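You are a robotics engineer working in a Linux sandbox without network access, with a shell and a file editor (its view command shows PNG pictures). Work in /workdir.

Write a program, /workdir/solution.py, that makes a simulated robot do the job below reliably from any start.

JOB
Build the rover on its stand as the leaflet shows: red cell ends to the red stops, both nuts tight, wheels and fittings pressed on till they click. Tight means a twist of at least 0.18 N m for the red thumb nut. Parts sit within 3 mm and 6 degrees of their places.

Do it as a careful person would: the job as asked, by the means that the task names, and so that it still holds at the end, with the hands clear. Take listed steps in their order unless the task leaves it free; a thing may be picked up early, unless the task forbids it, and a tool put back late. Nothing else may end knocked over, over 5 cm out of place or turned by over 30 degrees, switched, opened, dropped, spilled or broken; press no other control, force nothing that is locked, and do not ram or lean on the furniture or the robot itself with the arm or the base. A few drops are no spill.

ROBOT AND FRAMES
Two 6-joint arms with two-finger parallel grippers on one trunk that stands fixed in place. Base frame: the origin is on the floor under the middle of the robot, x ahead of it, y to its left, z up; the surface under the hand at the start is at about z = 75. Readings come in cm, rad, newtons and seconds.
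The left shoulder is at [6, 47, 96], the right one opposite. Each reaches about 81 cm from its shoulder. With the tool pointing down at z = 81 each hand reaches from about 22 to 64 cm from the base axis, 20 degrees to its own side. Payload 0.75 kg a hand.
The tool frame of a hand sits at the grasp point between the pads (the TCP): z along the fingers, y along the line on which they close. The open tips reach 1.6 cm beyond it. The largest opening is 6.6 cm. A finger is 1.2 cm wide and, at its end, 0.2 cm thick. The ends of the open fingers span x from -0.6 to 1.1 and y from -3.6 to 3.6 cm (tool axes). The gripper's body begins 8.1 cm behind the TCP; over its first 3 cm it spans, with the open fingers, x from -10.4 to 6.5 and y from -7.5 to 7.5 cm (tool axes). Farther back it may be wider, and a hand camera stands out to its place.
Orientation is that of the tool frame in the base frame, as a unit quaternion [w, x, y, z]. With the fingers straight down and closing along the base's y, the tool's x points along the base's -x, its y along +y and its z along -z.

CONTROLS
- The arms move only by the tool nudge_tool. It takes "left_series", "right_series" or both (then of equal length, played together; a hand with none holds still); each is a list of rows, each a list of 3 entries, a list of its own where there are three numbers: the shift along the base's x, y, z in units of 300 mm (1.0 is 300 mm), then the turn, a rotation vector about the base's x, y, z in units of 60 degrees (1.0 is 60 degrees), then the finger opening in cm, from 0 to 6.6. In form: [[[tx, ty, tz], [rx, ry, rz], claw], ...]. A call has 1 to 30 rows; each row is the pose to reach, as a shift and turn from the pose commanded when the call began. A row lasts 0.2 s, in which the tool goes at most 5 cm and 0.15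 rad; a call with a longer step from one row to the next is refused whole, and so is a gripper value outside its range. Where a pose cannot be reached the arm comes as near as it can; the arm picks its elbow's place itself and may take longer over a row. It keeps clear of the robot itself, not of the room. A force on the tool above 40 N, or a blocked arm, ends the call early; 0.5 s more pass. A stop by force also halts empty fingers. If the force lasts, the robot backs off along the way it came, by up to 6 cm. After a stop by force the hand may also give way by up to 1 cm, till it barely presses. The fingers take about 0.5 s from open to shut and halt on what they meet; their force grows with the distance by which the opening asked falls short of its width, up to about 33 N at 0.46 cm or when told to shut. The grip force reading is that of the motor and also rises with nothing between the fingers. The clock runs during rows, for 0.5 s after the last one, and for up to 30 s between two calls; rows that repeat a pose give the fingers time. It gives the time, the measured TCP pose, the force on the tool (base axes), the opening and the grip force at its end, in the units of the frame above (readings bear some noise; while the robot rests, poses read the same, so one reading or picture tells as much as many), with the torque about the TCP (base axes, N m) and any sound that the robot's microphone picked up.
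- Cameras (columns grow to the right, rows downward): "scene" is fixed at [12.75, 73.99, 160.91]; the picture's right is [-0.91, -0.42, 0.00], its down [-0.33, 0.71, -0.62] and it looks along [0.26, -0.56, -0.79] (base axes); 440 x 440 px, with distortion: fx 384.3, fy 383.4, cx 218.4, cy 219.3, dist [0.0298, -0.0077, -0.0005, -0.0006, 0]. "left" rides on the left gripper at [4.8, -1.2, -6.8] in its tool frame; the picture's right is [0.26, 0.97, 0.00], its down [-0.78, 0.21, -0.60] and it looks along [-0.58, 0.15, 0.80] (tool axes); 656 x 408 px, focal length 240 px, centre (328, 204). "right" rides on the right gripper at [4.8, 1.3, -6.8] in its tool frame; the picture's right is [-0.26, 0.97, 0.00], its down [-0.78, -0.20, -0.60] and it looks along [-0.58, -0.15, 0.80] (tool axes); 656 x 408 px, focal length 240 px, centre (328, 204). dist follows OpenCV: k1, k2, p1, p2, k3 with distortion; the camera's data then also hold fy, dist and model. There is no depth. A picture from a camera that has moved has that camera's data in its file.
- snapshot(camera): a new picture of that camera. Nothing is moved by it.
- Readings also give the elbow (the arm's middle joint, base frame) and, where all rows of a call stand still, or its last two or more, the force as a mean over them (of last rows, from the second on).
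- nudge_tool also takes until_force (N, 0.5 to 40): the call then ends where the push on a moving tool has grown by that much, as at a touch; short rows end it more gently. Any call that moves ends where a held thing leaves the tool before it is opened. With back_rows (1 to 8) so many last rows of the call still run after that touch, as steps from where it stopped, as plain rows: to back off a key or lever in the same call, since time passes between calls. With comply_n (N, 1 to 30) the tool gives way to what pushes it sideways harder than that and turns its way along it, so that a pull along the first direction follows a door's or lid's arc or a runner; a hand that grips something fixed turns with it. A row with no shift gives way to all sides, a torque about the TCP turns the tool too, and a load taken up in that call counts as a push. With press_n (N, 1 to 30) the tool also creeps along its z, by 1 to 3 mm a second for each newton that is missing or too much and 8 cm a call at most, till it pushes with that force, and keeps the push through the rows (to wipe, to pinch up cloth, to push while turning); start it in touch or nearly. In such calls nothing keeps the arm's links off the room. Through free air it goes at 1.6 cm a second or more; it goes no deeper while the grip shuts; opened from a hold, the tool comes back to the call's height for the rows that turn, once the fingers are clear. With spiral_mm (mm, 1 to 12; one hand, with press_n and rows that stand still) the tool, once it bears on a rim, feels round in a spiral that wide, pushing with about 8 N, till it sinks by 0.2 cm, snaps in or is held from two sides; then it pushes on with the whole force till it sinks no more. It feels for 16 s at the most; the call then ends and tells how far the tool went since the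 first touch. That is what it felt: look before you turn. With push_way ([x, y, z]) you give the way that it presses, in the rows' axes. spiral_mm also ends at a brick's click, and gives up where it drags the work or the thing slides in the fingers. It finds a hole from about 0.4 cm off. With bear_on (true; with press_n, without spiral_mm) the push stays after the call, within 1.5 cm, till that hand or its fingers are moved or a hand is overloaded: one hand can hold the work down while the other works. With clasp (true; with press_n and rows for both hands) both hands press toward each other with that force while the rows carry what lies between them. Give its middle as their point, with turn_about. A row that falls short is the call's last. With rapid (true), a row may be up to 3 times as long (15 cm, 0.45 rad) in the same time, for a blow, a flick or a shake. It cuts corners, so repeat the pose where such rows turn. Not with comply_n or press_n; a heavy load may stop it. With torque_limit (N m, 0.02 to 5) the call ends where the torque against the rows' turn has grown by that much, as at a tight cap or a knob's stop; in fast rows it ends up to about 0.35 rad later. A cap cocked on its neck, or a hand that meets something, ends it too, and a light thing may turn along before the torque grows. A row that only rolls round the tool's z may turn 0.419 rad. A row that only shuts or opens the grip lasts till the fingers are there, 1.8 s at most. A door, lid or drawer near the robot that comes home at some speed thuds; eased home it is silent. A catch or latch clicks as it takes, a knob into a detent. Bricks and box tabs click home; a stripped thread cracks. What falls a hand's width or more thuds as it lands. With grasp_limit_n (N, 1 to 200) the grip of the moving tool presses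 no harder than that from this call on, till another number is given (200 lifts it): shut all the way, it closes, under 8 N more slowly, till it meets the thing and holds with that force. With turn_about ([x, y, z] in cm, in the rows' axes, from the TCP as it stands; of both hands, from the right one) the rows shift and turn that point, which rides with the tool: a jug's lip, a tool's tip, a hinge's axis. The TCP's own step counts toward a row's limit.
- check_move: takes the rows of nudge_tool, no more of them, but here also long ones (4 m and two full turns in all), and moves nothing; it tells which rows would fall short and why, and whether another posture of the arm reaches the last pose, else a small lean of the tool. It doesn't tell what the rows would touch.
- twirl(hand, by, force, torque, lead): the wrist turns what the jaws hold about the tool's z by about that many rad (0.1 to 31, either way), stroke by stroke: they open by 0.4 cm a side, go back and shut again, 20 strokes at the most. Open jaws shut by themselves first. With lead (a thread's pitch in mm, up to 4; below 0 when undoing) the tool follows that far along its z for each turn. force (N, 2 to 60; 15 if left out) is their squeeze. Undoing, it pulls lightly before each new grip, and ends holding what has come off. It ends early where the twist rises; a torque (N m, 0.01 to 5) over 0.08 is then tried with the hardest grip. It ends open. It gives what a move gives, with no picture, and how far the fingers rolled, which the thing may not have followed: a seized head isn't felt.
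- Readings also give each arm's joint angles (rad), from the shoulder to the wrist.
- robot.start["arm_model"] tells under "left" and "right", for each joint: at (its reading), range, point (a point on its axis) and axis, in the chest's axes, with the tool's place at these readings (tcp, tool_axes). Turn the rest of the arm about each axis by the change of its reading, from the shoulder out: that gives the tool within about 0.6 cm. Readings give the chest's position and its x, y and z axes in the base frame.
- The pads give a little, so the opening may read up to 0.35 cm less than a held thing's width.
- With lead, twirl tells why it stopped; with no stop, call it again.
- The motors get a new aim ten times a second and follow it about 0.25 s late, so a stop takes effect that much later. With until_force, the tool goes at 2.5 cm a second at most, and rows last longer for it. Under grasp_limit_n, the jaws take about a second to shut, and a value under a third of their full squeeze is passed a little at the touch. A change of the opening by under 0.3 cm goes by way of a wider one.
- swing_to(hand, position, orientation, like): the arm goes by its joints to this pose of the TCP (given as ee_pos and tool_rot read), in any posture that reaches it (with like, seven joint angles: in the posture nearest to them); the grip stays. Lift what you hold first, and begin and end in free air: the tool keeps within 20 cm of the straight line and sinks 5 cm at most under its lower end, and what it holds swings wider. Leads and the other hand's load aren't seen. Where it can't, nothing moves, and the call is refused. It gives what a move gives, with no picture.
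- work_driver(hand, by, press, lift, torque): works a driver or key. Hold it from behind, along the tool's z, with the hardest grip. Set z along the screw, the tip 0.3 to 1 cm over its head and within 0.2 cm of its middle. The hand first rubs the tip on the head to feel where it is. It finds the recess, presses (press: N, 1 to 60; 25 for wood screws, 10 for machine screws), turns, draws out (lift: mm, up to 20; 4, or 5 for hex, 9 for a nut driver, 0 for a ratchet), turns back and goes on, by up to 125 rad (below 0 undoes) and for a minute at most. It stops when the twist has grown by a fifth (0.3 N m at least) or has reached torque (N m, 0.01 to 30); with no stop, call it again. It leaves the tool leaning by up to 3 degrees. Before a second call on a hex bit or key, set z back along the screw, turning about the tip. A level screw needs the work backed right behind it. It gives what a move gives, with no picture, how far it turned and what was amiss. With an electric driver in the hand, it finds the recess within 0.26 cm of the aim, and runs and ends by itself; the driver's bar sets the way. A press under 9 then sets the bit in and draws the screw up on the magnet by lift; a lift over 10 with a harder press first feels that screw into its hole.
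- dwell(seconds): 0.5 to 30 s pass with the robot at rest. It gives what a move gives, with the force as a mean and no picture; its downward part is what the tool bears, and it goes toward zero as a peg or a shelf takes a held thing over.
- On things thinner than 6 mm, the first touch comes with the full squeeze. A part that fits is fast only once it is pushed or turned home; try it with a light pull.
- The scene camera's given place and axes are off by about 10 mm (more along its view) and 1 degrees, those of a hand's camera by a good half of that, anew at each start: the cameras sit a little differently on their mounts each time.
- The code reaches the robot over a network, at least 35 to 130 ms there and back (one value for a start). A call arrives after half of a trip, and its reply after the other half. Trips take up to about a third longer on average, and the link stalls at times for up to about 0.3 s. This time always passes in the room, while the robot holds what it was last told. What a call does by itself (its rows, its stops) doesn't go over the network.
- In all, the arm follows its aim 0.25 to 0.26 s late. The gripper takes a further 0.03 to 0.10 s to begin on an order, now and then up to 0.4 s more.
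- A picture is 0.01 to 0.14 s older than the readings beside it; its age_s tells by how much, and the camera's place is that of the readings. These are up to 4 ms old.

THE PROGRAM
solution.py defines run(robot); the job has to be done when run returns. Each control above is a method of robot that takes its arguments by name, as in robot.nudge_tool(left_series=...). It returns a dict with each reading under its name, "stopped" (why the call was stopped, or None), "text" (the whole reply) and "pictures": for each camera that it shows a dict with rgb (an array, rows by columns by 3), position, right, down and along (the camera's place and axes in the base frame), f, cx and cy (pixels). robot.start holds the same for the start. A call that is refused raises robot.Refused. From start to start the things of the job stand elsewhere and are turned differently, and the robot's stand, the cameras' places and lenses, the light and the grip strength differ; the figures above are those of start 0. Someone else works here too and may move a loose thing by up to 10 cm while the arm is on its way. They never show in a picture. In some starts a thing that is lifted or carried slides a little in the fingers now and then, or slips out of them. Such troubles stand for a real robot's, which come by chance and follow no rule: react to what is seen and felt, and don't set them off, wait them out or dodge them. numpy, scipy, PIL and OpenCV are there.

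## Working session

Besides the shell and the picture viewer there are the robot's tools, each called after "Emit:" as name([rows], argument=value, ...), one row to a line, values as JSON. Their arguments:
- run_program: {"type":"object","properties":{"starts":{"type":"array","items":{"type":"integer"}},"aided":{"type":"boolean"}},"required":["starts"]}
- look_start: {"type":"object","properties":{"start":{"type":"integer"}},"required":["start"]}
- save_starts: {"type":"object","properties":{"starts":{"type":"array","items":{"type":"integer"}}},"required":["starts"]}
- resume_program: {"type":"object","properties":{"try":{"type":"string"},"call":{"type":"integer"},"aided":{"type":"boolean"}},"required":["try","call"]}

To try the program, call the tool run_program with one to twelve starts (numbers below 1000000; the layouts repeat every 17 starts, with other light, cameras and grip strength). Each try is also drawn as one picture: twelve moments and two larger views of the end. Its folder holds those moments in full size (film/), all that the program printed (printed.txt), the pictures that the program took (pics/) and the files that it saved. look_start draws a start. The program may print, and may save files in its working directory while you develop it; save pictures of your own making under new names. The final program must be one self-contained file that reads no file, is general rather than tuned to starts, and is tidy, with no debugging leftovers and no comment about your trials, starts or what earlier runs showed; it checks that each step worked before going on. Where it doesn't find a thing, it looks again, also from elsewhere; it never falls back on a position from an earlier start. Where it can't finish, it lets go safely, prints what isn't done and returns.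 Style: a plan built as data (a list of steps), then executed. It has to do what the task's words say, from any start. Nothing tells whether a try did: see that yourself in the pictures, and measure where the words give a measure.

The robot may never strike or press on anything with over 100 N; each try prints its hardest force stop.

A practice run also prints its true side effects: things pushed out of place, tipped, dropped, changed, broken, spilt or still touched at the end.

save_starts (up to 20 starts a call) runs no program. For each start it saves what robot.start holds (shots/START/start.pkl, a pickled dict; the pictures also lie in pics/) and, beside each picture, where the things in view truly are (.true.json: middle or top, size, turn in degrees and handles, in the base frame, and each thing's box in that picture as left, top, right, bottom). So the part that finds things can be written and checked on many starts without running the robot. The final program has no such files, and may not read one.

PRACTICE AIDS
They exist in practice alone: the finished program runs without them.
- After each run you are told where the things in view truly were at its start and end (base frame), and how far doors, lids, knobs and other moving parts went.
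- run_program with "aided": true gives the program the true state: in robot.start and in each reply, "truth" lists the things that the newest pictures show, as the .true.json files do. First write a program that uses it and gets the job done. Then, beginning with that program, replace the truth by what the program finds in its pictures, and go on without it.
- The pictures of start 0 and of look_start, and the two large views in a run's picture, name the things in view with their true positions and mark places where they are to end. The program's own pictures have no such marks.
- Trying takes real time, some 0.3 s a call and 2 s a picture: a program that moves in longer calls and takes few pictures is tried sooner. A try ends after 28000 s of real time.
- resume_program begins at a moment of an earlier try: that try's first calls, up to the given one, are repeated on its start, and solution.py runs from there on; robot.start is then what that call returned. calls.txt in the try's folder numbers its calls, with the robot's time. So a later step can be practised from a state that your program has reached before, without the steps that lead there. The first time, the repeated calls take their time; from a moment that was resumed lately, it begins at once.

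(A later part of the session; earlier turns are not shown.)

```bash
cd /workdir; cat src/a_geometry.py src/b_parts.py
```

```text
"""Builds the toy rover on its stand with two arms and their hand cameras.

Lengths are in cm and angles in rad; poses are 4 x 4 matrices.
"""
import functools
import itertools

import cv2
import numpy as np
from scipy.spatial import ConvexHull, cKDTree
from scipy.spatial.transform import Rotation

cv2.setNumThreads(1)
PI = np.pi
DEG = PI / 180
TABLE = 75.0
UP = np.array([0, 0, 1.0])
AREA = (20, 80), (-50, 92)


# ---------------------------------------------------------------- poses

def turn(vector):
    return cv2.Rodrigues(np.array(vector, float))[0]


def turn_vector(matrix):
    return Rotation.from_matrix(matrix).as_rotvec()


def pose(place=(0, 0, 0), axes=None):
    out = np.eye(4)
    out[:3, 3] = place
    if axes is not None:
        out[:3, :3] = axes
    return out


def shift(x=0.0, y=0.0, z=0.0):
    return pose((x, y, z))


def rot_x(angle):
    c, s = np.cos(angle), np.sin(angle)
    return np.array([[1, 0, 0, 0], [0, c, -s, 0], [0, s, c, 0], [0, 0, 0, 1.0]])


def rot_y(angle):
    c, s = np.cos(angle), np.sin(angle)
    return np.array([[c, 0, s, 0], [0, 1, 0, 0], [-s, 0, c, 0], [0, 0, 0, 1.0]])


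def rot_z(angle):
    c, s = np.cos(angle), np.sin(angle)
    return np.array([[c, -s, 0, 0], [s, c, 0, 0], [0, 0, 1, 0], [0, 0, 0, 1.0]])


def inv(a):
    return pose(-a[:3, :3].T @ a[:3, 3], a[:3, :3].T)


def carry(a, points):
    return np.asarray(points, float) @ a[:3, :3].T + a[:3, 3]


def unit(v):
    v = np.asarray(v, float)
    return v / (np.linalg.norm(v, axis=-1, keepdims=True) + 1e-12)


def norm(v):
    return float(np.linalg.norm(v))


def ramp(value, low, high):
    return np.clip((value - low) / (high - low), 0, 1)


def wrap(angle):
    return (angle + PI) % (2 * PI) - PI


def moved(a, step):
    """The pose shifted by step[:3] and turned about its own origin by step[3:], in outer axes."""
    return pose(a[:3, 3] + step[:3], turn(step[3:]) @ a[:3, :3])


def step_between(a, b):
    return np.r_[b[:3, 3] - a[:3, 3], turn_vector(b[:3, :3] @ a[:3, :3].T)]


def between(a, b, stride, twist):
    """Poses on the straight way from a to b, with b but without a."""
    step = step_between(a, b)
    count = int(max(norm(step[:3]) / stride, norm(step[3:]) / twist)) + 1
    return np.array([moved(a, step * (k + 1) / count) for k in range(count)])


def turn_onto(a, b):
    """The smallest rotation that takes direction a to direction b."""
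    cross = np.cross(a, b)
    if norm(cross) < 1e-9 and np.dot(a, b) < 0:
        return turn(PI * unit(np.cross(a, np.roll(a, 1) + 0.1)))
    return turn(unit(cross) * np.arctan2(norm(cross), np.dot(a, b)))


def nearest_spin(a, b):
    """Pose a, turned about its own z axis to be as like b as it can."""
    own = a[:3, :3].T @ b[:3, :3]
    return a @ rot_z(np.arctan2(own[1, 0] - own[0, 1], own[0, 0] + own[1, 1]))


def heading(a):
    return float(np.arctan2(a[1, 0], a[0, 0]))


# ---------------------------------------------------------------- solids

# Hue in degrees, its tolerance, and the least saturation of the coloured materials.
HUES = {"orange": (18, 11, 0.5), "red": (1, 11, 0.35), "blue": (214, 18, 0.35), "teal": (172, 14, 0.35),
        "green": (138, 25, 0.25), "yellow": (44, 11, 0.4), "wood": (33, 10, 0.3)}
GREY = np.array([139.0, 138.0, 130.0])
MATERIALS = list(HUES) + ["black", "slate", "white", "metal", "steel", "faint", "open"]
CODE = {name: i for i, name in enumerate(MATERIALS)}
OPEN = CODE["open"]
# How surely a material differs from whatever lies behind it.
DISTINCT = np.array([0.8] * len(HUES) + [0.7, 0.3] + [0.0] * 5)


class Solid:
    """A convex body of one material; holes are convex bodies cut out of it."""

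    def __init__(self, corners, material, holes=()):
        self.corners = np.array(corners, float)
        self.material = material
        self.holes = list(holes)
        hull = ConvexHull(self.corners)
        same = np.abs(hull.equations[:, None] - hull.equations[None]).max(2) < 1e-6
        first, face = np.unique(same.argmax(1), return_inverse=True)
        self.planes = hull.equations[first]
        edges = [(*np.delete(hull.simplices[i], k), face[i], face[j])
                 for i, row in enumerate(hull.neighbors) for k, j in enumerate(row)
                 if j > i and face[i] != face[j]]
        self.edges = np.array(edges)
        self.sharp = (self.planes[self.edges[:, 2], :3] * self.planes[self.edges[:, 3], :3]).sum(1) < 0.8
        self.centre = (self.corners.min(0) + self.corners.max(0)) / 2
        self.radius = np.linalg.norm(self.corners - self.centre, axis=1).max()

    def at(self, where):
        out = object.__new__(Solid)
        out.__dict__.update(self.__dict__)
        out.corners, out.centre = carry(where, self.corners), carry(where, self.centre)
        normals = self.planes[:, :3] @ where[:3, :3].T
        out.planes = np.c_[normals, self.planes[:, 3] - normals @ where[:3, 3]]
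        out.holes = [hole.at(where) for hole in self.holes]
        return out

    def span(self, eye, rays):
        """Where rays enter and leave, and through which planes."""
        slope = rays @ self.planes[:, :3].T
        reach = -(self.planes[:, :3] @ eye + self.planes[:, 3]) / np.where(slope == 0, 1e-12, slope)
        enter, leave = np.where(slope < 0, reach, -np.inf), np.where(slope >= 0, reach, np.inf)
        return enter.max(1), leave.min(1), enter.argmax(1), leave.argmin(1)

    def distance(self, points):
        """A lower bound of the distance to points; negative inside."""
        return (points @ self.planes[:, :3].T + self.planes[:, 3]).max(-1)

    def outlines(self, eye, cut=False):
        """End points of the sharp edges and of the contours seen from the eye."""
        facing = self.planes[:, :3] @ eye + self.planes[:, 3] > 0
        a, b = facing[self.edges[:, 2]], facing[self.edges[:, 3]]
        keep = self.sharp if cut else (self.sharp & (a | b)) | (a != b)
        return self.corners[self.edges[keep, :2]]


def box(xs, ys, zs, material, holes=()):
    return Solid(list(itertools.product(xs, ys, zs)), material, holes)


def lathe(profile, material, x=0.0, y=0.0, holes=()):
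    """A round body about a line along z, from (height, radius) pairs."""
    count = 24 if max(r for _, r in profile) > 0.58 else 12
    angles = (np.arange(count) + 0.5) * 2 * PI / count
    grow = 1 + (PI / count) ** 2 / 3
    return Solid([(x + grow * r * np.cos(a), y + grow * r * np.sin(a), z) for z, r in profile for a in angles],
                 material, holes)


def rod(zs, radius, material, x=0.0, y=0.0, holes=()):
    return lathe([(z, radius) for z in zs], material, x, y, holes)


def slab(xs, ys, zs, corner, material, holes=()):
    """A plate with rounded corners."""
    middles = [(xs[1] - corner, ys[1] - corner), (xs[0] + corner, ys[1] - corner),
               (xs[0] + corner, ys[0] + corner), (xs[1] - corner, ys[0] + corner)]
    return Solid([(x + corner * np.cos(a), y + corner * np.sin(a), z)
                  for k, (x, y) in enumerate(middles) for a in (k + np.arange(5) / 4) * PI / 2 for z in zs],
                 material, holes)


def placed(solids, where):
    return [solid.at(where) for solid in solids]


def thinned(points, spacing):
    """Indices of one point in each cube of a grid."""
    return np.sort(np.unique(np.floor(points / spacing + 0.37), axis=0, return_index=True)[1])


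def skin(solids, spacing):
    """Points all over the outside of some solids, edges first, with their normals and materials."""
    random, found = np.random.default_rng(0), []
    for i, solid in enumerate(solids):
        hull = ConvexHull(solid.corners)
        faces = solid.corners[hull.simplices]
        areas = np.linalg.norm(np.cross(faces[:, 1] - faces[:, 0], faces[:, 2] - faces[:, 0]), axis=1) / 2
        face = random.choice(len(faces), int(5 * areas.sum() / spacing ** 2) + 20, p=areas / areas.sum())
        shares = random.dirichlet(np.ones(3), len(face))
        on_edge = np.arange(len(face)) % 3 == 0
        shares[on_edge] = random.dirichlet(np.full(3, 0.08), on_edge.sum())
        points = np.einsum("nk,nkj->nj", shares, faces[face])
        keep = np.ones(len(points), bool)
        for other in solid.holes + solids[:i] + solids[i + 1:]:
            keep &= other.distance(points) > 0.005
        found.append(np.c_[points, hull.equations[face, :3], np.full(len(face), CODE[solid.material]), on_edge][keep])
    found = np.concatenate(found)
    found = found[np.argsort(-found[:, 7], kind="stable")]
    return found[:, :3], found[:, 3:6], found[:, 6].astype(int)


def cast(solids, eye, rays):
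    """For each unit ray the distance to the first solid, that solid's index (or -1) and its normal."""
    depth, index, normal = np.full(len(rays), np.inf), np.full(len(rays), -1), np.zeros((len(rays), 3))
    if not solids:
        return depth, index, normal
    offsets = np.array([s.centre for s in solids]) - eye
    clear = (offsets ** 2).sum(1) - np.array([s.radius for s in solids]) ** 2
    near = (offsets @ rays.T > np.sqrt(np.maximum(clear, 0))[:, None]) | (clear < 0)[:, None]
    for i, solid in enumerate(solids):
        which = np.flatnonzero(near[i])
        if not len(which):
            continue
        enter, leave, plane, _ = solid.span(eye, rays[which])
        facing = solid.planes[plane, :3]
        for hole in solid.holes:
            start, end, _, wall = hole.span(eye, rays[which])
            through = (start <= enter + 1e-6) & (enter < end)
            enter = np.where(through, end, enter)
            facing = np.where(through[:, None], -hole.planes[wall, :3], facing)
        hit = (enter < leave - 1e-5) & (enter > 0) & (enter < depth[which])
        which = which[hit]
        depth[which], index[which], normal[which] = enter[hit], i, facing[hit]
    return depth, index, normal


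# ---------------------------------------------------------------- the things on the table

SIGNS = (1, -1)
LYING = rot_y(PI / 2)


def guide(xs, ys, zs, material, lead_x=0.0, lead_y=0.0):
    """A wall whose first x and y faces are bevelled at the top."""
    top = (xs[0] + np.sign(xs[1] - xs[0]) * lead_x, xs[1]), (ys[0] + np.sign(ys[1] - ys[0]) * lead_y, ys[1])
    return Solid([*itertools.product(xs, ys, (zs[0], zs[1] - 0.18)), *itertools.product(*top, zs[1:])], material)


def stand_shape():
    pins = [lathe([(0, 0.375), (0.6, 0.375), (0.9, 0.22)], "metal", 0, 2.2 * s) for s in SIGNS]
    return [slab((-7.5, 7.5), (-5, 5), (-2.7, -1.76), 0.15, "slate"),
            slab((-5.53, 5.53), (-4.21, 4.21), (-1.76, 0), 0.1, "wood"), *pins]


def chassis_shape():
    holes = [rod((0, 0.4), 0.43, "open", 0, 2.2 * s) for s in SIGNS]
    solids = [slab((-9.49, 11.4), (-5.8, 5.8), (0, 0.4), 1.0, "orange", holes)]
    for a in SIGNS:
        solids += [box((9.23 * a, 9.5 * a), (-4, 4), (0.4, 2.89), "orange"), rod((0.4, 2.95), 0.7, "orange", 0, 4.7 * a),
                   lathe([(2.95, 0.29), (3.81, 0.29), (4.0, 0.2)], "metal", 0, 4.7 * a),
                   lathe([(0.4, 0.3), (1.38, 0.3), (1.5, 0.21)], "orange", 10.5, 2.8 * a),
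                   box((6.2 * a - 1.35, 6.2 * a + 1.35), (-0.2, 0.2), (0.4, 1.59), "orange")]
        for b in SIGNS:
            solids.append(guide((2 * a - 1.23, 2 * a + 1.23), (3.35 * b, 3.69 * b), (0.4, 2.1),
                                "red" if a == b else "black", lead_y=0.12))
            for c in SIGNS:
                xs = (6.2 * a + 1.35 * c, 6.2 * a + 1.65 * c)
                solids += [guide(xs, (0.2 * b, b), (0.4, 2.1), "orange", 0.12),
                           guide(xs, (4.6 * b, 5.55 * b), (0.4, 2.1), "orange", 0.12),
                           guide((6.2 * a + 0.41 * c, xs[1]), (5.55 * b, 5.8 * b), (0.4, 2.11), "orange", 0.12, 0.12),
                           guide((2 * a + 0.98 * c, 2 * a + 1.23 * c), (2.41 * b, 3.35 * b), (0.4, 1.46), "black", 0.1)]
    return solids


def motor_shape():
    return [rod((0, 0.44), 1.2, "black"), rod((0.44, 3.04), 1.21, "metal"), rod((3.04, 5.13), 1.245, "steel"),
            rod((5.13, 5.39), 0.355, "steel"), rod((5.39, 6.72), 0.28, "metal")]


def cell_shape():
    return [rod((0, 5.45), 0.9, "teal"), rod((5.45, 6.39), 0.9, "red"), rod((6.39, 6.5), 0.42, "metal")]


def bumper_shape():
    holes = [rod((0, 1.37), 0.31, "open", 0, 2.8 * s) for s in SIGNS]
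    lamps = [rod((0.79, 1.0), 0.42, "yellow").at(shift(0, 0.8 * s, 2.19) @ LYING) for s in SIGNS]
    strip = lathe([(-4.88, 0.2), (-4.52, 0.45), (4.52, 0.45), (4.88, 0.2)], "black").at(shift(1, 0, 0.69) @ rot_x(PI / 2))
    return [slab((-0.78, 0.9), (-4.79, 4.79), (0, 1.37), 0.4, "white", holes),
            slab((-0.72, 0.79), (-1.59, 1.59), (1.37, 2.64), 0.15, "white"), strip, *lamps]


def deck_shape():
    holes = [rod((0, 0.3), 0.34, "open", 0, 4.7 * s) for s in SIGNS]
    headers = [box((-7.62, -3.22), (1.73 * s, 2.31 * s), (0.3, 1.08), "black") for s in SIGNS]
    return [slab((-9.5, 9.5), (-5.6, 5.6), (0, 0.3), 1.0, "blue", holes), *headers,
            rod((0.3, 2.84), 1.28, "blue", 2.4, 0, [rod((1.64, 2.84), 0.85, "open", 2.4, 0)]),
            box((7.39, 8.81), (-1.07, 1.07), (0.3, 1.2), "slate"),
            rod((0.3, 1.45), 0.69, "yellow", -8.27, 4.5, [rod((0.3, 1.45), 0.43, "open", -8.27, 4.5)])]


def nut_shape():
    return [rod((0.62, 1.6), 1.25, "red", holes=[rod((0.62, 1.6), 0.32, "open")]), rod((0, 0.62), 0.8, "red")]


def sensor_shape():
    eyes = [rod((-0.46, 0.74), 0.8, "metal").at(shift(0, 1.32 * s, 2.15) @ LYING) for s in SIGNS]
    return [box((-0.62, -0.46), (-2.25, 2.25), (1.1, 3.2), "blue"), box((-0.6, 0.55), (-0.9, 0.9), (0.72, 1.1), "black"),
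            box((-0.03, 0.03), (-0.71, 0.71), (0, 0.72), "yellow"), *eyes]


def board_shape():
    solids = [box((-3, 3), (-2.4, 2.4), (1.11, 1.27), "green"), box((-3, -1.6), (-0.62, 0.62), (1.27, 2.2), "metal"),
              box((-0.1, 1.28), (-0.69, 0.69), (1.27, 1.38), "black"), rod((1.27, 1.89), 0.3, "slate", 2.19, 0.82),
              box((2.03, 2.28), (-1.13, -0.43), (1.27, 1.56), "metal")]
    for s in SIGNS:
        solids += [box((-2.03, 2.03), (1.76 * s, 2.22 * s), (1.27, 1.84), "black"),
                   box((-2.03, 2.03), (1.87 * s, 2.13 * s), (0.7, 1.11), "black"),
                   box((-1.95, 1.95), (1.97 * s, 2.03 * s), (0, 0.7), "faint")]
    return solids


def antenna_shape():
    return [rod((0, 1.0), 0.38, "faint"), rod((1.0, 3.6), 0.58, "black"),
            lathe([(3.6, 0.41), (8.7, 0.31), (8.9, 0.17)], "black")]


def lidar_shape():
    return [rod((0, 0.95), 0.8, "white"), rod((0.95, 2.23), 2.38, "white"), rod((2.23, 3.0), 2.2, "slate"),
            lathe([(3.0, 2.38), (3.48, 2.38), (3.8, 2.14)], "white")]


def wheel_shape():
    return [rod((0, 1.2), 0.77, "yellow"), rod((1.2, 3.41), 2.22, "yellow"),
            lathe([(1.22, 2.65), (1.48, 2.94), (3.1, 2.94), (3.39, 2.65)], "black")]


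class Kind:
    """A sort of thing. Its key material draws the eye; downs are the sides it can lie on, the usual one first."""

    def __init__(self, name, count, solids, key, clarity, downs, is_round=False, raised=0.2, flatness=(0.5, 5)):
        self.name, self.count, self.solids, self.key, self.round = name, count, solids, CODE[key], is_round
        self.raised, self.flatness, self.clarity = raised, flatness, clarity
        corners = np.concatenate([solid.corners for solid in solids])
        self.low, self.high = corners.min(0), corners.max(0)
        self.middle, self.size = (self.low + self.high) / 2, norm(self.high - self.low) / 2
        self.hull = Solid(corners[ConvexHull(corners).vertices], "open")
        self.points, self.normals, self.materials = skin(solids, max(0.3, self.size / 28))
        self.sample = thinned(self.points + 50 * self.materials[:, None], self.size / 14)
        self.fine, self.coarse = (self.points[thinned(self.points, spacing)] for spacing in (0.4, 1.3))
        biggest = max(solids, key=lambda solid: solid.radius)
        self.pivot = {"chassis": np.zeros(3), "motor": np.array([0, 0, 2.6]), "cell": self.middle}.get(name, biggest.centre)
        self.rests = []
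        for down in downs:
            lying = pose(axes=turn_onto(unit(down), [0, 0, -1]))
            self.rests.append(shift(z=-carry(lying, corners)[:, 2].min()) @ lying)

    def twins(self, where):
        """The pose turned end for end, if that looks much the same."""
        if self.round and abs(where[2, 2]) > 0.9 or self.name == "stand":
            return []
        pivot = carry(where, self.pivot)
        return [pose(pivot) @ rot_z(PI) @ pose(-pivot) @ where]


UNDER, OVER, FRONT, BACK, FLANK = (0, 0, -1), (0, 0, 1), (1, 0, 0), (-1, 0, 0), (0, 1, 0)
STAND = Kind("stand", 1, stand_shape(), "wood", 0.69, [UNDER], raised=0, flatness=(0.05, 0.2))
CHASSIS = Kind("chassis", 1, chassis_shape(), "orange", 0.54, [UNDER, OVER], raised=0.4, flatness=(0.3, 1))
DECK = Kind("deck", 1, deck_shape(), "blue", 0.54, [UNDER, OVER], raised=0.9)
WHEEL = Kind("wheel", 4, wheel_shape(), "black", 0.67, [FRONT, OVER, (0.5, 0, -1)], True, 0.4, (0.3, 3))
CELL = Kind("cell", 2, cell_shape(), "teal", 0.5, [FRONT, UNDER], True, 0.4, (0.3, 3))
MOTOR = Kind("motor", 4, motor_shape(), "metal", 0.66, [FRONT, UNDER], True, 0.4, (0.3, 3))
BOARD = Kind("board", 1, board_shape(), "green", 0.54, [UNDER, OVER])
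NUT = Kind("nut", 2, nut_shape(), "red", 0.77, [UNDER, OVER, FRONT], True)
BUMPER = Kind("bumper", 1, bumper_shape(), "black", 0.52, [UNDER, BACK, FRONT, OVER], raised=0.4)
LIDAR = Kind("lidar", 1, lidar_shape(), "white", 0.64, [UNDER, OVER, FRONT], True)
SENSOR = Kind("sensor", 1, sensor_shape(), "blue", 0.46, [FRONT, BACK, UNDER, OVER, FLANK])
ANTENNA = Kind("antenna", 1, antenna_shape(), "black", 0.76, [UNDER, FRONT], True, 0.4)
KIT = STAND, CHASSIS, DECK, WHEEL, CELL, MOTOR, BOARD, NUT, BUMPER, LIDAR, SENSOR, ANTENNA
```

```bash
cd /workdir; cat src/c_vision.py src/d_robot.py
```

```text
# ---------------------------------------------------------------- seeing

class Lens:
    """A pinhole camera at some pose."""

    def __init__(self, camera, f=240.0, middle=(328, 328), shape=(656, 656)):
        self.camera, self.f, self.middle = camera, f, np.array(middle) - 0.5
        self.height, self.width = shape
        self.blockers = []

    def project(self, points):
        camera = self.camera.astype(points.dtype)
        local = (points - camera[:3, 3]) @ camera[:3, :3]
        return local[..., :2] * (self.f / np.maximum(local[..., 2:], 0.3)) + self.middle.astype(points.dtype)

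    def rays(self, pixels):
        flat = (np.asarray(pixels, float) - self.middle) / self.f
        return unit(np.concatenate([flat, np.ones_like(flat[..., :1])], -1)) @ self.camera[:3, :3].T

    def inside(self, pixels, margin=2):
        u, v = pixels[..., 0], pixels[..., 1]
        return (u >= margin) & (v >= margin) & (u < self.width - margin) & (v < self.height - margin)


class View(Lens):
    """One picture of a hand camera, with how well each pixel suits each material."""

    def __init__(self, picture, camera, gain=(1, 1, 1)):
        super().__init__(camera, float(picture["f"]), (picture["cx"], picture["cy"]), picture["rgb"].shape[:2])
        self.rgb = picture["rgb"] * np.float32(gain)
        self.soft = cv2.GaussianBlur(self.rgb, (0, 0), 0.7)
        hue, saturation, value = cv2.split(cv2.cvtColor(self.soft, cv2.COLOR_RGB2HSV))
        saturation = saturation * value / (value + 12)
        suits = [ramp(saturation, 0.6 * least, 1.1 * least)
                 * ramp(np.abs((hue - middle + 180) % 360 - 180), 1.5 * spread, 0.7 * spread)
                 for middle, spread, least in HUES.values()]
        grey = ramp(saturation, 0.45, 0.25)
        suits += [ramp(value, 105, 50), ramp(value, 150, 100), grey * ramp(value, 45, 95),
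                  *[(0.3 + 0.7 * ramp(saturation, 0.65, 0.45)) * (0.3 + 0.7 * ramp(value, 25, 55))] * 2, np.ones_like(value), np.ones_like(value)]
        self.suits, self.mask = np.array(suits, np.float32), np.zeros(value.shape, bool)

    def spot(self, pixels):
        at = (pixels + 0.5).astype(np.int32)
        return at[..., 1].clip(0, self.height - 1), at[..., 0].clip(0, self.width - 1)

    def suit(self, materials, pixels):
        return self.suits[(materials, *self.spot(pixels))]

    def block(self, solids):
        """Notes the hand's own parts, which hide some of the picture."""
        self.blockers = solids
        coarse = np.stack(np.meshgrid(np.arange(2, self.width, 4), np.arange(2, self.height, 4)), -1)
        mask = cast(solids, self.camera[:3, 3], self.rays(coarse.reshape(-1, 2)))[1] >= 0
        mask = cv2.dilate(mask.reshape(coarse.shape[:2]).astype(np.uint8), np.ones((3, 3), np.uint8))
        self.mask = cv2.resize(mask, (self.width, self.height), interpolation=cv2.INTER_NEAREST) > 0

    def cover(self, solids):
        """A mask of the pixels that some solids take up."""
        mask = np.zeros(self.mask.shape, np.uint8)
        for solid in solids:
            if ((solid.corners - self.camera[:3, 3]) @ self.camera[:3, 2]).min() > 1:
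                cv2.fillConvexPoly(mask, cv2.convexHull(np.int32(self.project(solid.corners).round())), 1)
        return mask > 0

    def open(self, pixels):
        return self.inside(pixels) & ~self.mask[self.spot(pixels)]

    def colours(self, pixels):
        pixels = pixels.astype(np.float32)
        return cv2.remap(self.rgb, pixels[..., 0], pixels[..., 1], cv2.INTER_LINEAR, borderMode=cv2.BORDER_REPLICATE)

    def edges(self):
        """For a narrow and a wide tolerance and eight directions, how clear an edge runs near each pixel."""
        dx, dy = (cv2.Sobel(self.soft, -1, *order) / 8 for order in ((1, 0), (0, 1)))
        xx, yy, xy = (dx * dx).sum(2), (dy * dy).sum(2), (dx * dy).sum(2)
        along = np.arctan2(2 * xy, xx - yy) / 2 + PI / 2
        contrast = (xx + yy) / (3.5 + 0.05 * cv2.erode(self.soft.max(2), np.ones((3, 3)))) ** 2
        strength = contrast / (1 + contrast) * ramp((xx + yy) / cv2.dilate(xx + yy + 1, np.ones((3, 3))), 0.4, 0.8)
        narrow, wide, disc = [], [], cv2.getStructuringElement(cv2.MORPH_ELLIPSE, (5, 5))
        for k in range(8):
            fitting = (strength * ramp(np.abs(wrap(2 * along - k * PI / 4)), 1.15, 0.55)).astype(np.float32)
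            narrow.append(cv2.blur(cv2.dilate(fitting, disc), (3, 3)))
            wide.append(cv2.blur(cv2.dilate(narrow[-1], disc), (5, 5)))
        maps = np.array([narrow, wide])
        return maps - 0.6 * maps.min(1, keepdims=True)


class Outline:
    """Points on those edges of some solids that a view should show, and what lies on their two sides."""

    def __init__(self, view, solids, others=(), spacing=4.0, most=500):
        eye = view.camera[:3, 3]
        lines = [s.outlines(eye) for s in solids] + [h.outlines(eye, True) for s in solids for h in s.holes]
        owners = list(range(len(solids))) + [i for i, s in enumerate(solids) for _ in s.holes]
        owner = np.repeat(owners, [len(a) for a in lines])
        lines = np.concatenate(lines)
        ends = view.project(lines)
        lengths = np.minimum(np.linalg.norm(ends[:, 1] - ends[:, 0], axis=1), 500)
        total = np.cumsum(lengths)
        marks = np.arange(1, total[-1], max(np.clip(total[-1] / 120, 1.5, spacing), total[-1] / (3 * most)))
        line = np.searchsorted(total, marks)
        share = ((total[line] - marks) / lengths[line])[:, None]
        points = lines[line, 0] * share + lines[line, 1] * (1 - share)
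        pixels = view.project(points)
        keep = view.inside(pixels, 3) & ((points - eye) @ view.camera[:3, 2] > 1)
        points, pixels, line = points[keep], pixels[keep], line[keep]
        tangent = unit(lines[line, 1] - lines[line, 0])
        along = unit(view.project(points + 0.01 * tangent) - pixels)
        normal = along[:, ::-1] * [1, -1]
        scene = list(solids) + list(others) + view.blockers
        rays = view.rays(np.concatenate([pixels - 1.2 * normal, pixels + 1.2 * normal, pixels]))
        depth, index, facing = (a.reshape(3, len(points), *a.shape[1:]) for a in cast(scene, eye, rays))
        distance = np.linalg.norm(points - eye, axis=1)
        slack = 0.1 + 0.025 * distance
        material = np.array([CODE[s.material] for s in scene] + [OPEN])[index[:2]]
        for hole in (hole for solid in solids for hole in solid.holes):
            material[hole.distance(eye + rays[:2 * len(points)] * np.minimum(depth[:2], 999).reshape(-1, 1)).reshape(2, -1) < 0.001] = OPEN
        front = depth[:2] < distance + slack
        shown = (depth[2] > distance - 0.05) & (depth[:2] > distance - slack).all(0)
        shown &= (front & (index[:2] >= 0) & (index[:2] < len(solids))).any(0)
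        unlike = material[0] != material[1]
        crease = ((facing[0] * facing[1]).sum(1) < 0.8) | (front[0] != front[1])
        dark = np.isin(material, (CODE["black"], CODE["slate"])).all(0)
        keep = shown & (unlike | crease) & ~dark & (material != CODE["faint"]).all(0)
        if len(scene) > len(solids):
            fringe = view.rays(np.concatenate([pixels - 3.5 * normal, pixels + 3.5 * normal]))
            keep &= (cast(scene[len(solids):], eye, fringe)[0].reshape(2, -1) > distance - 2 * slack).all(0)
        self.view, self.count = view, int(keep.sum())
        self.points, self.pixels, self.normal = points[keep], pixels[keep], normal[keep]
        self.tangent, self.share, self.line, self.owner = tangent[keep], share, line[keep], owner[line[keep]]
        self.material = material[:, keep]
        self.weight = np.where(unlike[keep], 1.0, 0.4)
        self.blur = np.hypot(1, 0.04 * view.f / distance[keep, None])

    def slopes(self, origin):
        """How many pixels each point moves across its edge for a small step of the body about origin."""
        axes, eye = self.view.camera[:3, :3], self.view.camera[:3, 3]
        local = (self.points - eye) @ axes
        across = (self.normal * local[:, :2]).sum(1) / local[:, 2]
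        gradient = (np.c_[self.normal, -across] * (self.view.f / local[:, 2:])) @ axes.T
        return np.c_[gradient, np.cross(self.points - origin, gradient)]

    def evidence(self, reach):
        """Strength (0 to 1) and exact offset of the picture's edges at each whole pixel across the outline."""
        offsets = np.arange(-reach - 2, reach + 3)
        spots = self.pixels[:, None] + offsets[:, None] * self.normal[:, None]
        along = (self.normal[:, ::-1] * [1, -1])[:, None]
        rows = [self.view.colours(spots + k * along) for k in (-1.2, 0, 1.2)]
        colours = sum(rows) / 3
        change = np.linalg.norm(colours[:, 2:] - colours[:, :-2], axis=2) / 2
        sideways = np.linalg.norm(rows[2] - rows[0], axis=2)[:, 2:-2] / 2.4
        before, here, after = change[:, :-2], change[:, 1:-1], change[:, 2:]
        peak = (here >= before) & (here > after)
        exact = offsets[2:-2] + peak * 0.5 * (before - after) / np.minimum(before - 2 * here + after, -1e-3)
        light = np.minimum(colours[:, :-4].max(2), colours[:, 4:].max(2))
        contrast = (here / (3.5 + 0.05 * light)) ** 2
        strength = peak * contrast / (1 + contrast) * ramp(sideways / (here + 1e-3), 0.9, 0.4)
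        first, second = (self.view.suit(material[:, None], spots) for material in self.material)
        polarity = first[:, :-4] - first[:, 4:] + second[:, 4:] - second[:, :-4]
        needed = (DISTINCT[self.material].max(0) * (self.material[0] != self.material[1]))[:, None]
        strength *= (0.2 + 0.8 * first[:, :-4]) * (0.2 + 0.8 * second[:, 4:]) * (1 - needed * ramp(polarity, 0.35, 0))
        return strength * self.view.inside(spots[:, 2:-2], 1), exact


class Fit:
    """A pose found in pictures: score is the share of the outline that was seen where it should be."""

    def __init__(self, where, score=0.0, count=0, information=None):
        self.pose, self.score, self.count = where, score, count
        self.information = np.zeros((6, 6)) if information is None else information


def spread(place, angle):
    """A covariance of a step from its standard deviations in cm and degrees."""
    return np.diag(np.r_[np.ones(3) * place, np.ones(3) * angle * DEG] ** 2)


def match(strength, exact, predicted, width):
    """Soft choice of an edge for each outline point: its weight and its offset."""
    chance = strength * np.exp(-0.5 * ((exact - predicted[:, None]) / width) ** 2)
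    total = chance.sum(1)
    return total / (total + 0.12), (chance * exact).sum(1) / (total + 1e-9), chance.max(1)


def agreement(matched, weight, normal):
    """The share of an outline that is matched, with extra weight on the direction in which it is least so."""
    angles = np.arange(6) * PI / 6
    facing = weight[:, None] * (normal @ np.array([np.cos(angles), np.sin(angles)])) ** 6
    mean = matched @ weight / weight.sum()
    return 0.65 * mean + 0.35 * ((matched @ facing + mean) / (facing.sum(0) + 2)).min()


def fit(views, solids, guess, covariance, others=(), rounds=3, tries=1500, riders=()):
    """Fits a body's edges to the pictures, from a guess of known covariance; others and riders may hide them."""
    random = np.random.default_rng(0)
    prior, where, result = np.linalg.inv(covariance), guess, Fit(guess)
    root = np.linalg.cholesky(covariance)
    for number in range(rounds):
        body = placed(solids, where)
        outlines = [o for o in (Outline(view, body, [*others, *placed(riders, where)]) for view in views) if o.count > 3]
        if sum(o.count for o in outlines) < 12:
            return Fit(guess)
        slopes = np.concatenate([o.slopes(where[:3, 3]) for o in outlines])
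        weight, normal, blur = (np.concatenate(a) for a in zip(*((o.weight, o.normal, o.blur) for o in outlines)))
        doubt = np.sqrt(((slopes @ root) ** 2).sum(1).mean())
        reach = int(np.clip(2.5 * doubt * 0.45 ** number, 4, 26))
        strength, exact = (np.concatenate(a) for a in zip(*(o.evidence(reach) for o in outlines)))
        so_far = step_between(guess, where)
        trust = min(1.0, 60 / weight.sum())
        starts, widths = [np.zeros(6)], (2.0, 1.4, 1.0, 0.8, 0.7, 0.7)
        if reach > 4 and tries:
            draws = random.normal(size=(tries, 6)) * random.choice([0.5, 1, 1.3], (tries, 1)) @ root.T * 0.45 ** number
            width = max(1.5, reach / 8)
            table = cv2.GaussianBlur(np.pad(strength, ((0, 0), (8, 8))), (17, 1), width) * width * 2.5
            table = np.minimum(table, 1) * weight[:, None]
            some = random.permutation(len(weight))[:150]
            column = np.rint(draws @ slopes[some].T).astype(int).clip(-reach - 8, reach + 8) + reach + 8
            starts += list(draws[np.argsort(-table[some, column].sum(1))[:6 if number == 0 else 2]])
            widths = (1.5 * width, 1.5 * width, width) + widths
        best = None
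        for step in starts:
            for width in widths:
                sure, offset, _ = match(strength, exact, slopes @ step, np.maximum(width, 0.7 * blur))
                weighted = slopes * (sure * weight * trust / (0.5 * width) ** 2)[:, None]
                information = weighted.T @ slopes
                step = np.linalg.solve(information + prior, weighted.T @ offset - prior @ so_far)
            score = agreement(match(strength, exact, slopes @ step, blur)[2], weight, normal)
            merit = score - 0.004 * (step + so_far) @ prior @ (step + so_far)
            if best is None or merit > best[0]:
                best = merit, score, step, information
        where = moved(where, best[2])
        result = Fit(where, best[1], len(weight), best[3])
        if number and np.abs(slopes @ best[2]).max() < 0.7:
            break
    return result


def exposure(view, kind, where, others=()):
    """Pixels and materials of some points that are in sight on a thing, and what share of it that is."""
    some = kind.sample
    points, materials = carry(where, kind.points[some]), kind.materials[some]
    eye = view.camera[:3, 3]
    facing = ((kind.normals[some] @ where[:3, :3].T) * unit(eye - points)).sum(1) > 0.2
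    points, materials = points[facing], materials[facing]
    pixels, rays, distance = view.project(points), unit(points - eye), np.linalg.norm(points - eye, axis=1)
    outer = (cast(placed(kind.solids, where), eye, rays)[0] > distance - 0.05) & (materials != CODE["faint"])
    seen = outer & view.inside(pixels) & (rays @ view.camera[:3, 2] > 0.3)
    seen &= cast(list(others) + view.blockers, eye, rays)[0] > distance - 0.05
    return pixels[seen], materials[seen], seen.sum() / max(outer.sum(), 1)


def filling(view, kind, where, others=()):
    """How well the picture's colours suit a thing at some pose, and what share of it is in sight."""
    pixels, materials, share = exposure(view, kind, where, others)
    suits = view.suit(materials, pixels)
    shares = [(suits[materials == m].mean(), np.sqrt((materials == m).sum())) for m in np.unique(materials)]
    fill = np.exp(sum(np.log(0.1 + 0.9 * a) * b for a, b in shares) / sum(b for _, b in shares)) if shares else 0.5
    return fill, share


@functools.cache
def template(kind, rest, bearing, slant):
    """Forty edge points, their directions, and forty coloured points of a resting thing seen from some side."""
    body, lying = placed(kind.solids, kind.rests[rest]), kind.rests[rest]
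    camera = pose(carry(lying, kind.middle)) @ rot_z(bearing * PI / 12) @ rot_y((slant + 0.5) * PI / 12) @ shift(z=30) @ DOWN
    random, eye = np.random.default_rng(0), camera[:3, 3]
    outline = Outline(Lens(camera), body, spacing=1.5)
    weight = outline.weight * np.where((outline.material == OPEN).any(0), 2, 1)
    edge = random.permutation(np.searchsorted(np.cumsum(weight), (np.arange(40) + 0.5) / 40 * weight.sum()))
    some = random.permutation(len(kind.points))[:900]
    points, materials = carry(lying, kind.points[some]), kind.materials[some]
    facing = -(unit(points - eye) * (kind.normals[some] @ lying[:3, :3].T)).sum(1)
    seen = (cast(body, eye, unit(points - eye))[0] > np.linalg.norm(points - eye, axis=1) - 0.03) & (facing > 0.25)
    weight = seen * facing / np.sqrt(np.bincount(materials, seen)[materials] + 1)
    spot = random.choice(len(points), 40, p=weight / weight.sum())
    return np.float32([outline.points[edge], outline.tangent[edge], points[spot]]), materials[spot]


def scan(view, kind, rest, wanted, taken, most):
    """Poses at which a picture suggests a thing lying in a given way; wanted places only, and not on taken pixels."""
    lying, eye = kind.rests[rest], view.camera[:3, 3]
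    middle, pitch = carry(lying, kind.middle), np.clip(kind.size / 9, 0.35, 0.9)
    cells = np.stack(np.meshgrid(np.arange(*AREA[0], pitch), np.arange(*AREA[1], pitch),
                                 TABLE + kind.raised + middle[2]), -1).reshape(-1, 3)
    cells = cells[view.inside(view.project(cells)) & (np.linalg.norm(cells - eye, axis=1) < 50)
                  & ((cells - eye) @ view.camera[:3, 2] > 3)]
    nearby = cv2.dilate(view.suits[kind.key] * ~view.mask, np.ones((15, 15)))
    busy = cv2.blur(view.edges[0].max(0) * ~view.mask, (41, 41))
    spots = view.spot(view.project(cells))
    cells = cells[(nearby[spots] > 0.5) & (busy[spots] > (0.08 if kind.size < 5 else 0)) & ~taken[spots] & wanted(cells)]
    if not len(cells):
        return []
    yaws = np.zeros(1) if kind.round and abs(lying[2, 2]) > 0.99 else np.arange(0, 2 * PI, PI / (18 if kind.size > 4.5 else 12))
    cell, yaw = (a.ravel() for a in np.meshgrid(np.arange(len(cells)), yaws))
    back = eye - cells
    slant = np.minimum(np.arccos(unit(back)[:, 2]) // (PI / 12), 5).astype(int)[cell]
    bearing = np.rint((np.arctan2(back[:, 1], back[:, 0])[cell] - yaw) / (PI / 12)).astype(int) % 24
    sides, side = np.unique(slant * 24 + bearing, return_inverse=True)
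    shapes, materials = (np.array(a) for a in zip(*(template(kind, rest, k % 24, k // 24) for k in sides.tolist())))
    shapes = shapes - np.float32([middle, 0 * middle, middle])[:, None]
    for count, kept in ((10, 6000), (40, 1500)):
        own = shapes[side, :, :count]
        c, s = np.float32([np.cos(yaw), np.sin(yaw)])[..., None, None]
        own = np.stack([c * own[..., 0] - s * own[..., 1], s * own[..., 0] + c * own[..., 1], own[..., 2]], -1)
        centres = np.float32(cells[cell, None])
        pixels, colour = view.project(centres + own[:, 0]), view.project(centres + own[:, 2])
        run = view.project(centres + own[:, 0] + 0.1 * own[:, 1]) - pixels
        way = np.rint(np.arctan2(run[..., 1], run[..., 0]) / (PI / 8)).astype(int) % 8
        score = np.where(view.open(pixels), view.edges[(int(kind.size > 5), way, *view.spot(pixels))], 0.4).mean(1)
        suits = np.where(taken[view.spot(colour)], 0.3, view.suit(materials[side, :count], colour))
        score *= np.where(view.open(colour), suits, 0.6).mean(1)
        best = np.argsort(-score)[:kept]
        cell, yaw, side, score = cell[best], yaw[best], side[best], score[best]
    found = []
    while len(found) < most and score.max() > 0.25:
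        i = score.argmax()
        found.append(pose(cells[cell[i]]) @ rot_z(yaw[i]) @ pose(-middle) @ lying)
        score[(np.linalg.norm(cells[cell] - cells[cell[i]], axis=1) < 0.5 * kind.size)
              & (np.abs(wrap(2 * (yaw - yaw[i]))) < 1.2)] = 0
    return found


# ---------------------------------------------------------------- the robot's build

LOWEST = np.array([-3.054, -1.815, 0.035, -3.054, -1.833, -3.054])
HIGHEST = np.array([3.054, 1.222, 3.107, 3.054, 2.199, 3.054])
UPPER_ARM, FOREARM, WRIST = np.array([5.955, 0, 30.0]), 30.0, 19.97
CRANK = np.arctan2(UPPER_ARM[0], UPPER_ARM[2])
WIDEST, TIP = 6.6, np.array([0.28, 0, 1.6])
DOWN = np.diag([-1.0, 1, -1, 1])


class Linkage:
    """The joints of one arm."""

    def __init__(self, side):
        self.sign = -1 if side == "left" else 1
        self.shoulder = np.array([6, -47.0 * self.sign, 96])

    def frames(self, q):
        """The frames of the six joints and of the tool."""
        s = self.sign
        out = [pose(self.shoulder) @ rot_z(s * q[0])]
        for link in (rot_y(q[1]), pose(UPPER_ARM) @ rot_y(q[2]), shift(z=FOREARM) @ rot_z(s * q[3]),
                     rot_y(q[4]), rot_z(s * q[5]), shift(z=WRIST)):
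            out.append(out[-1] @ link)
        return np.array(out)

    def tool(self, q):
        return self.frames(q)[6]

    def jacobian(self, q):
        frames = self.frames(q)
        axes = frames[np.arange(6), :3, [2, 1, 1, 2, 1, 2]] * np.array([self.sign, 1, 1, self.sign, 1, self.sign])[:, None]
        return np.r_[np.cross(axes, frames[6, :3, 3] - frames[:6, :3, 3]).T, axes.T]

    def joints(self, tools):
        """Joint angles for one or many tool poses; the elbow is straight for those out of reach."""
        wrist = tools[..., :3, 3] - WRIST * tools[..., :3, 2] - self.shoulder
        swing, out, up = np.arctan2(wrist[..., 1], wrist[..., 0]), np.hypot(wrist[..., 0], wrist[..., 1]), wrist[..., 2]
        upper = norm(UPPER_ARM)
        elbow = np.arccos(np.clip((out ** 2 + up ** 2 - upper ** 2 - FOREARM ** 2) / (2 * upper * FOREARM), -1, 1))
        lift = np.arctan2(out, up) - np.arctan2(FOREARM * np.sin(elbow), upper + FOREARM * np.cos(elbow))
        c, s, cp, sp = np.cos(swing), np.sin(swing), np.cos(lift + elbow), np.sin(lift + elbow)
        forearm = np.stack([np.stack(row, -1) for row in ((c * cp, s * cp, -sp), (-s, c, 0 * c), (c * sp, s * sp, cp))], -2)
        hand = forearm @ tools[..., :3, :3]
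        return np.stack([self.sign * swing, lift - CRANK, elbow + CRANK,
                         self.sign * np.arctan2(hand[..., 1, 2], hand[..., 0, 2]),
                         np.arccos(np.clip(hand[..., 2, 2], -1, 1)),
                         self.sign * np.arctan2(hand[..., 2, 1], -hand[..., 2, 0])], -1)


def strain(q):
    """How awkward postures are; infinite near a joint's stop, a straight elbow or a straight wrist."""
    room = np.minimum(q - LOWEST, HIGHEST - q).min(-1)
    elbow, wrist = q[..., 2] - CRANK, q[..., 4]
    cost = 2 * ramp(elbow, 0.9, 0.3) ** 2 + ramp(wrist, 0.7, 0.2) ** 2 + ramp(room, 0.4, 0.1) ** 2
    return np.where((room > 0.1) & (elbow > 0.3) & (wrist > 0.2), cost, np.inf)


def finger(side, gap, zs):
    """The piece of a finger between two heights along the tool."""
    corners = []
    for z in zs:
        back = TIP[2] - z
        corners += [(x, side * (gap / 2 + y), z) for x in (-0.22 - 0.359 * back, 0.79 + 0.193 * back)
                    for y in (0.098 * back, 0.1 + 0.456 * back)]
    return Solid(corners, "black")


def fingers(gap, zs=(TIP[2], -4.6)):
    return [finger(s, gap, zs) for s in SIGNS]


def knuckles(gap):
    return [box((-3.2, 2.5), (s * (gap / 2 + 0.4), s * (gap / 2 + 3.1)), (-8.1, -4.4), "black") for s in SIGNS]


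# Crossbar, counterpart of the camera, camera and wrist.
HAND_BODY = [box((-3.2, 3.0), (-7.5, 7.5), (-12, -8.1), "black"), box((-10.4, -3), (-2.4, 2.4), (-13.3, -8.1), "black"),
             box((3, 6.5), (-2.7, 2.7), (-10, -5.4), "black"), box((-4, 4), (-4, 4), (-23, -12), "black")]
```

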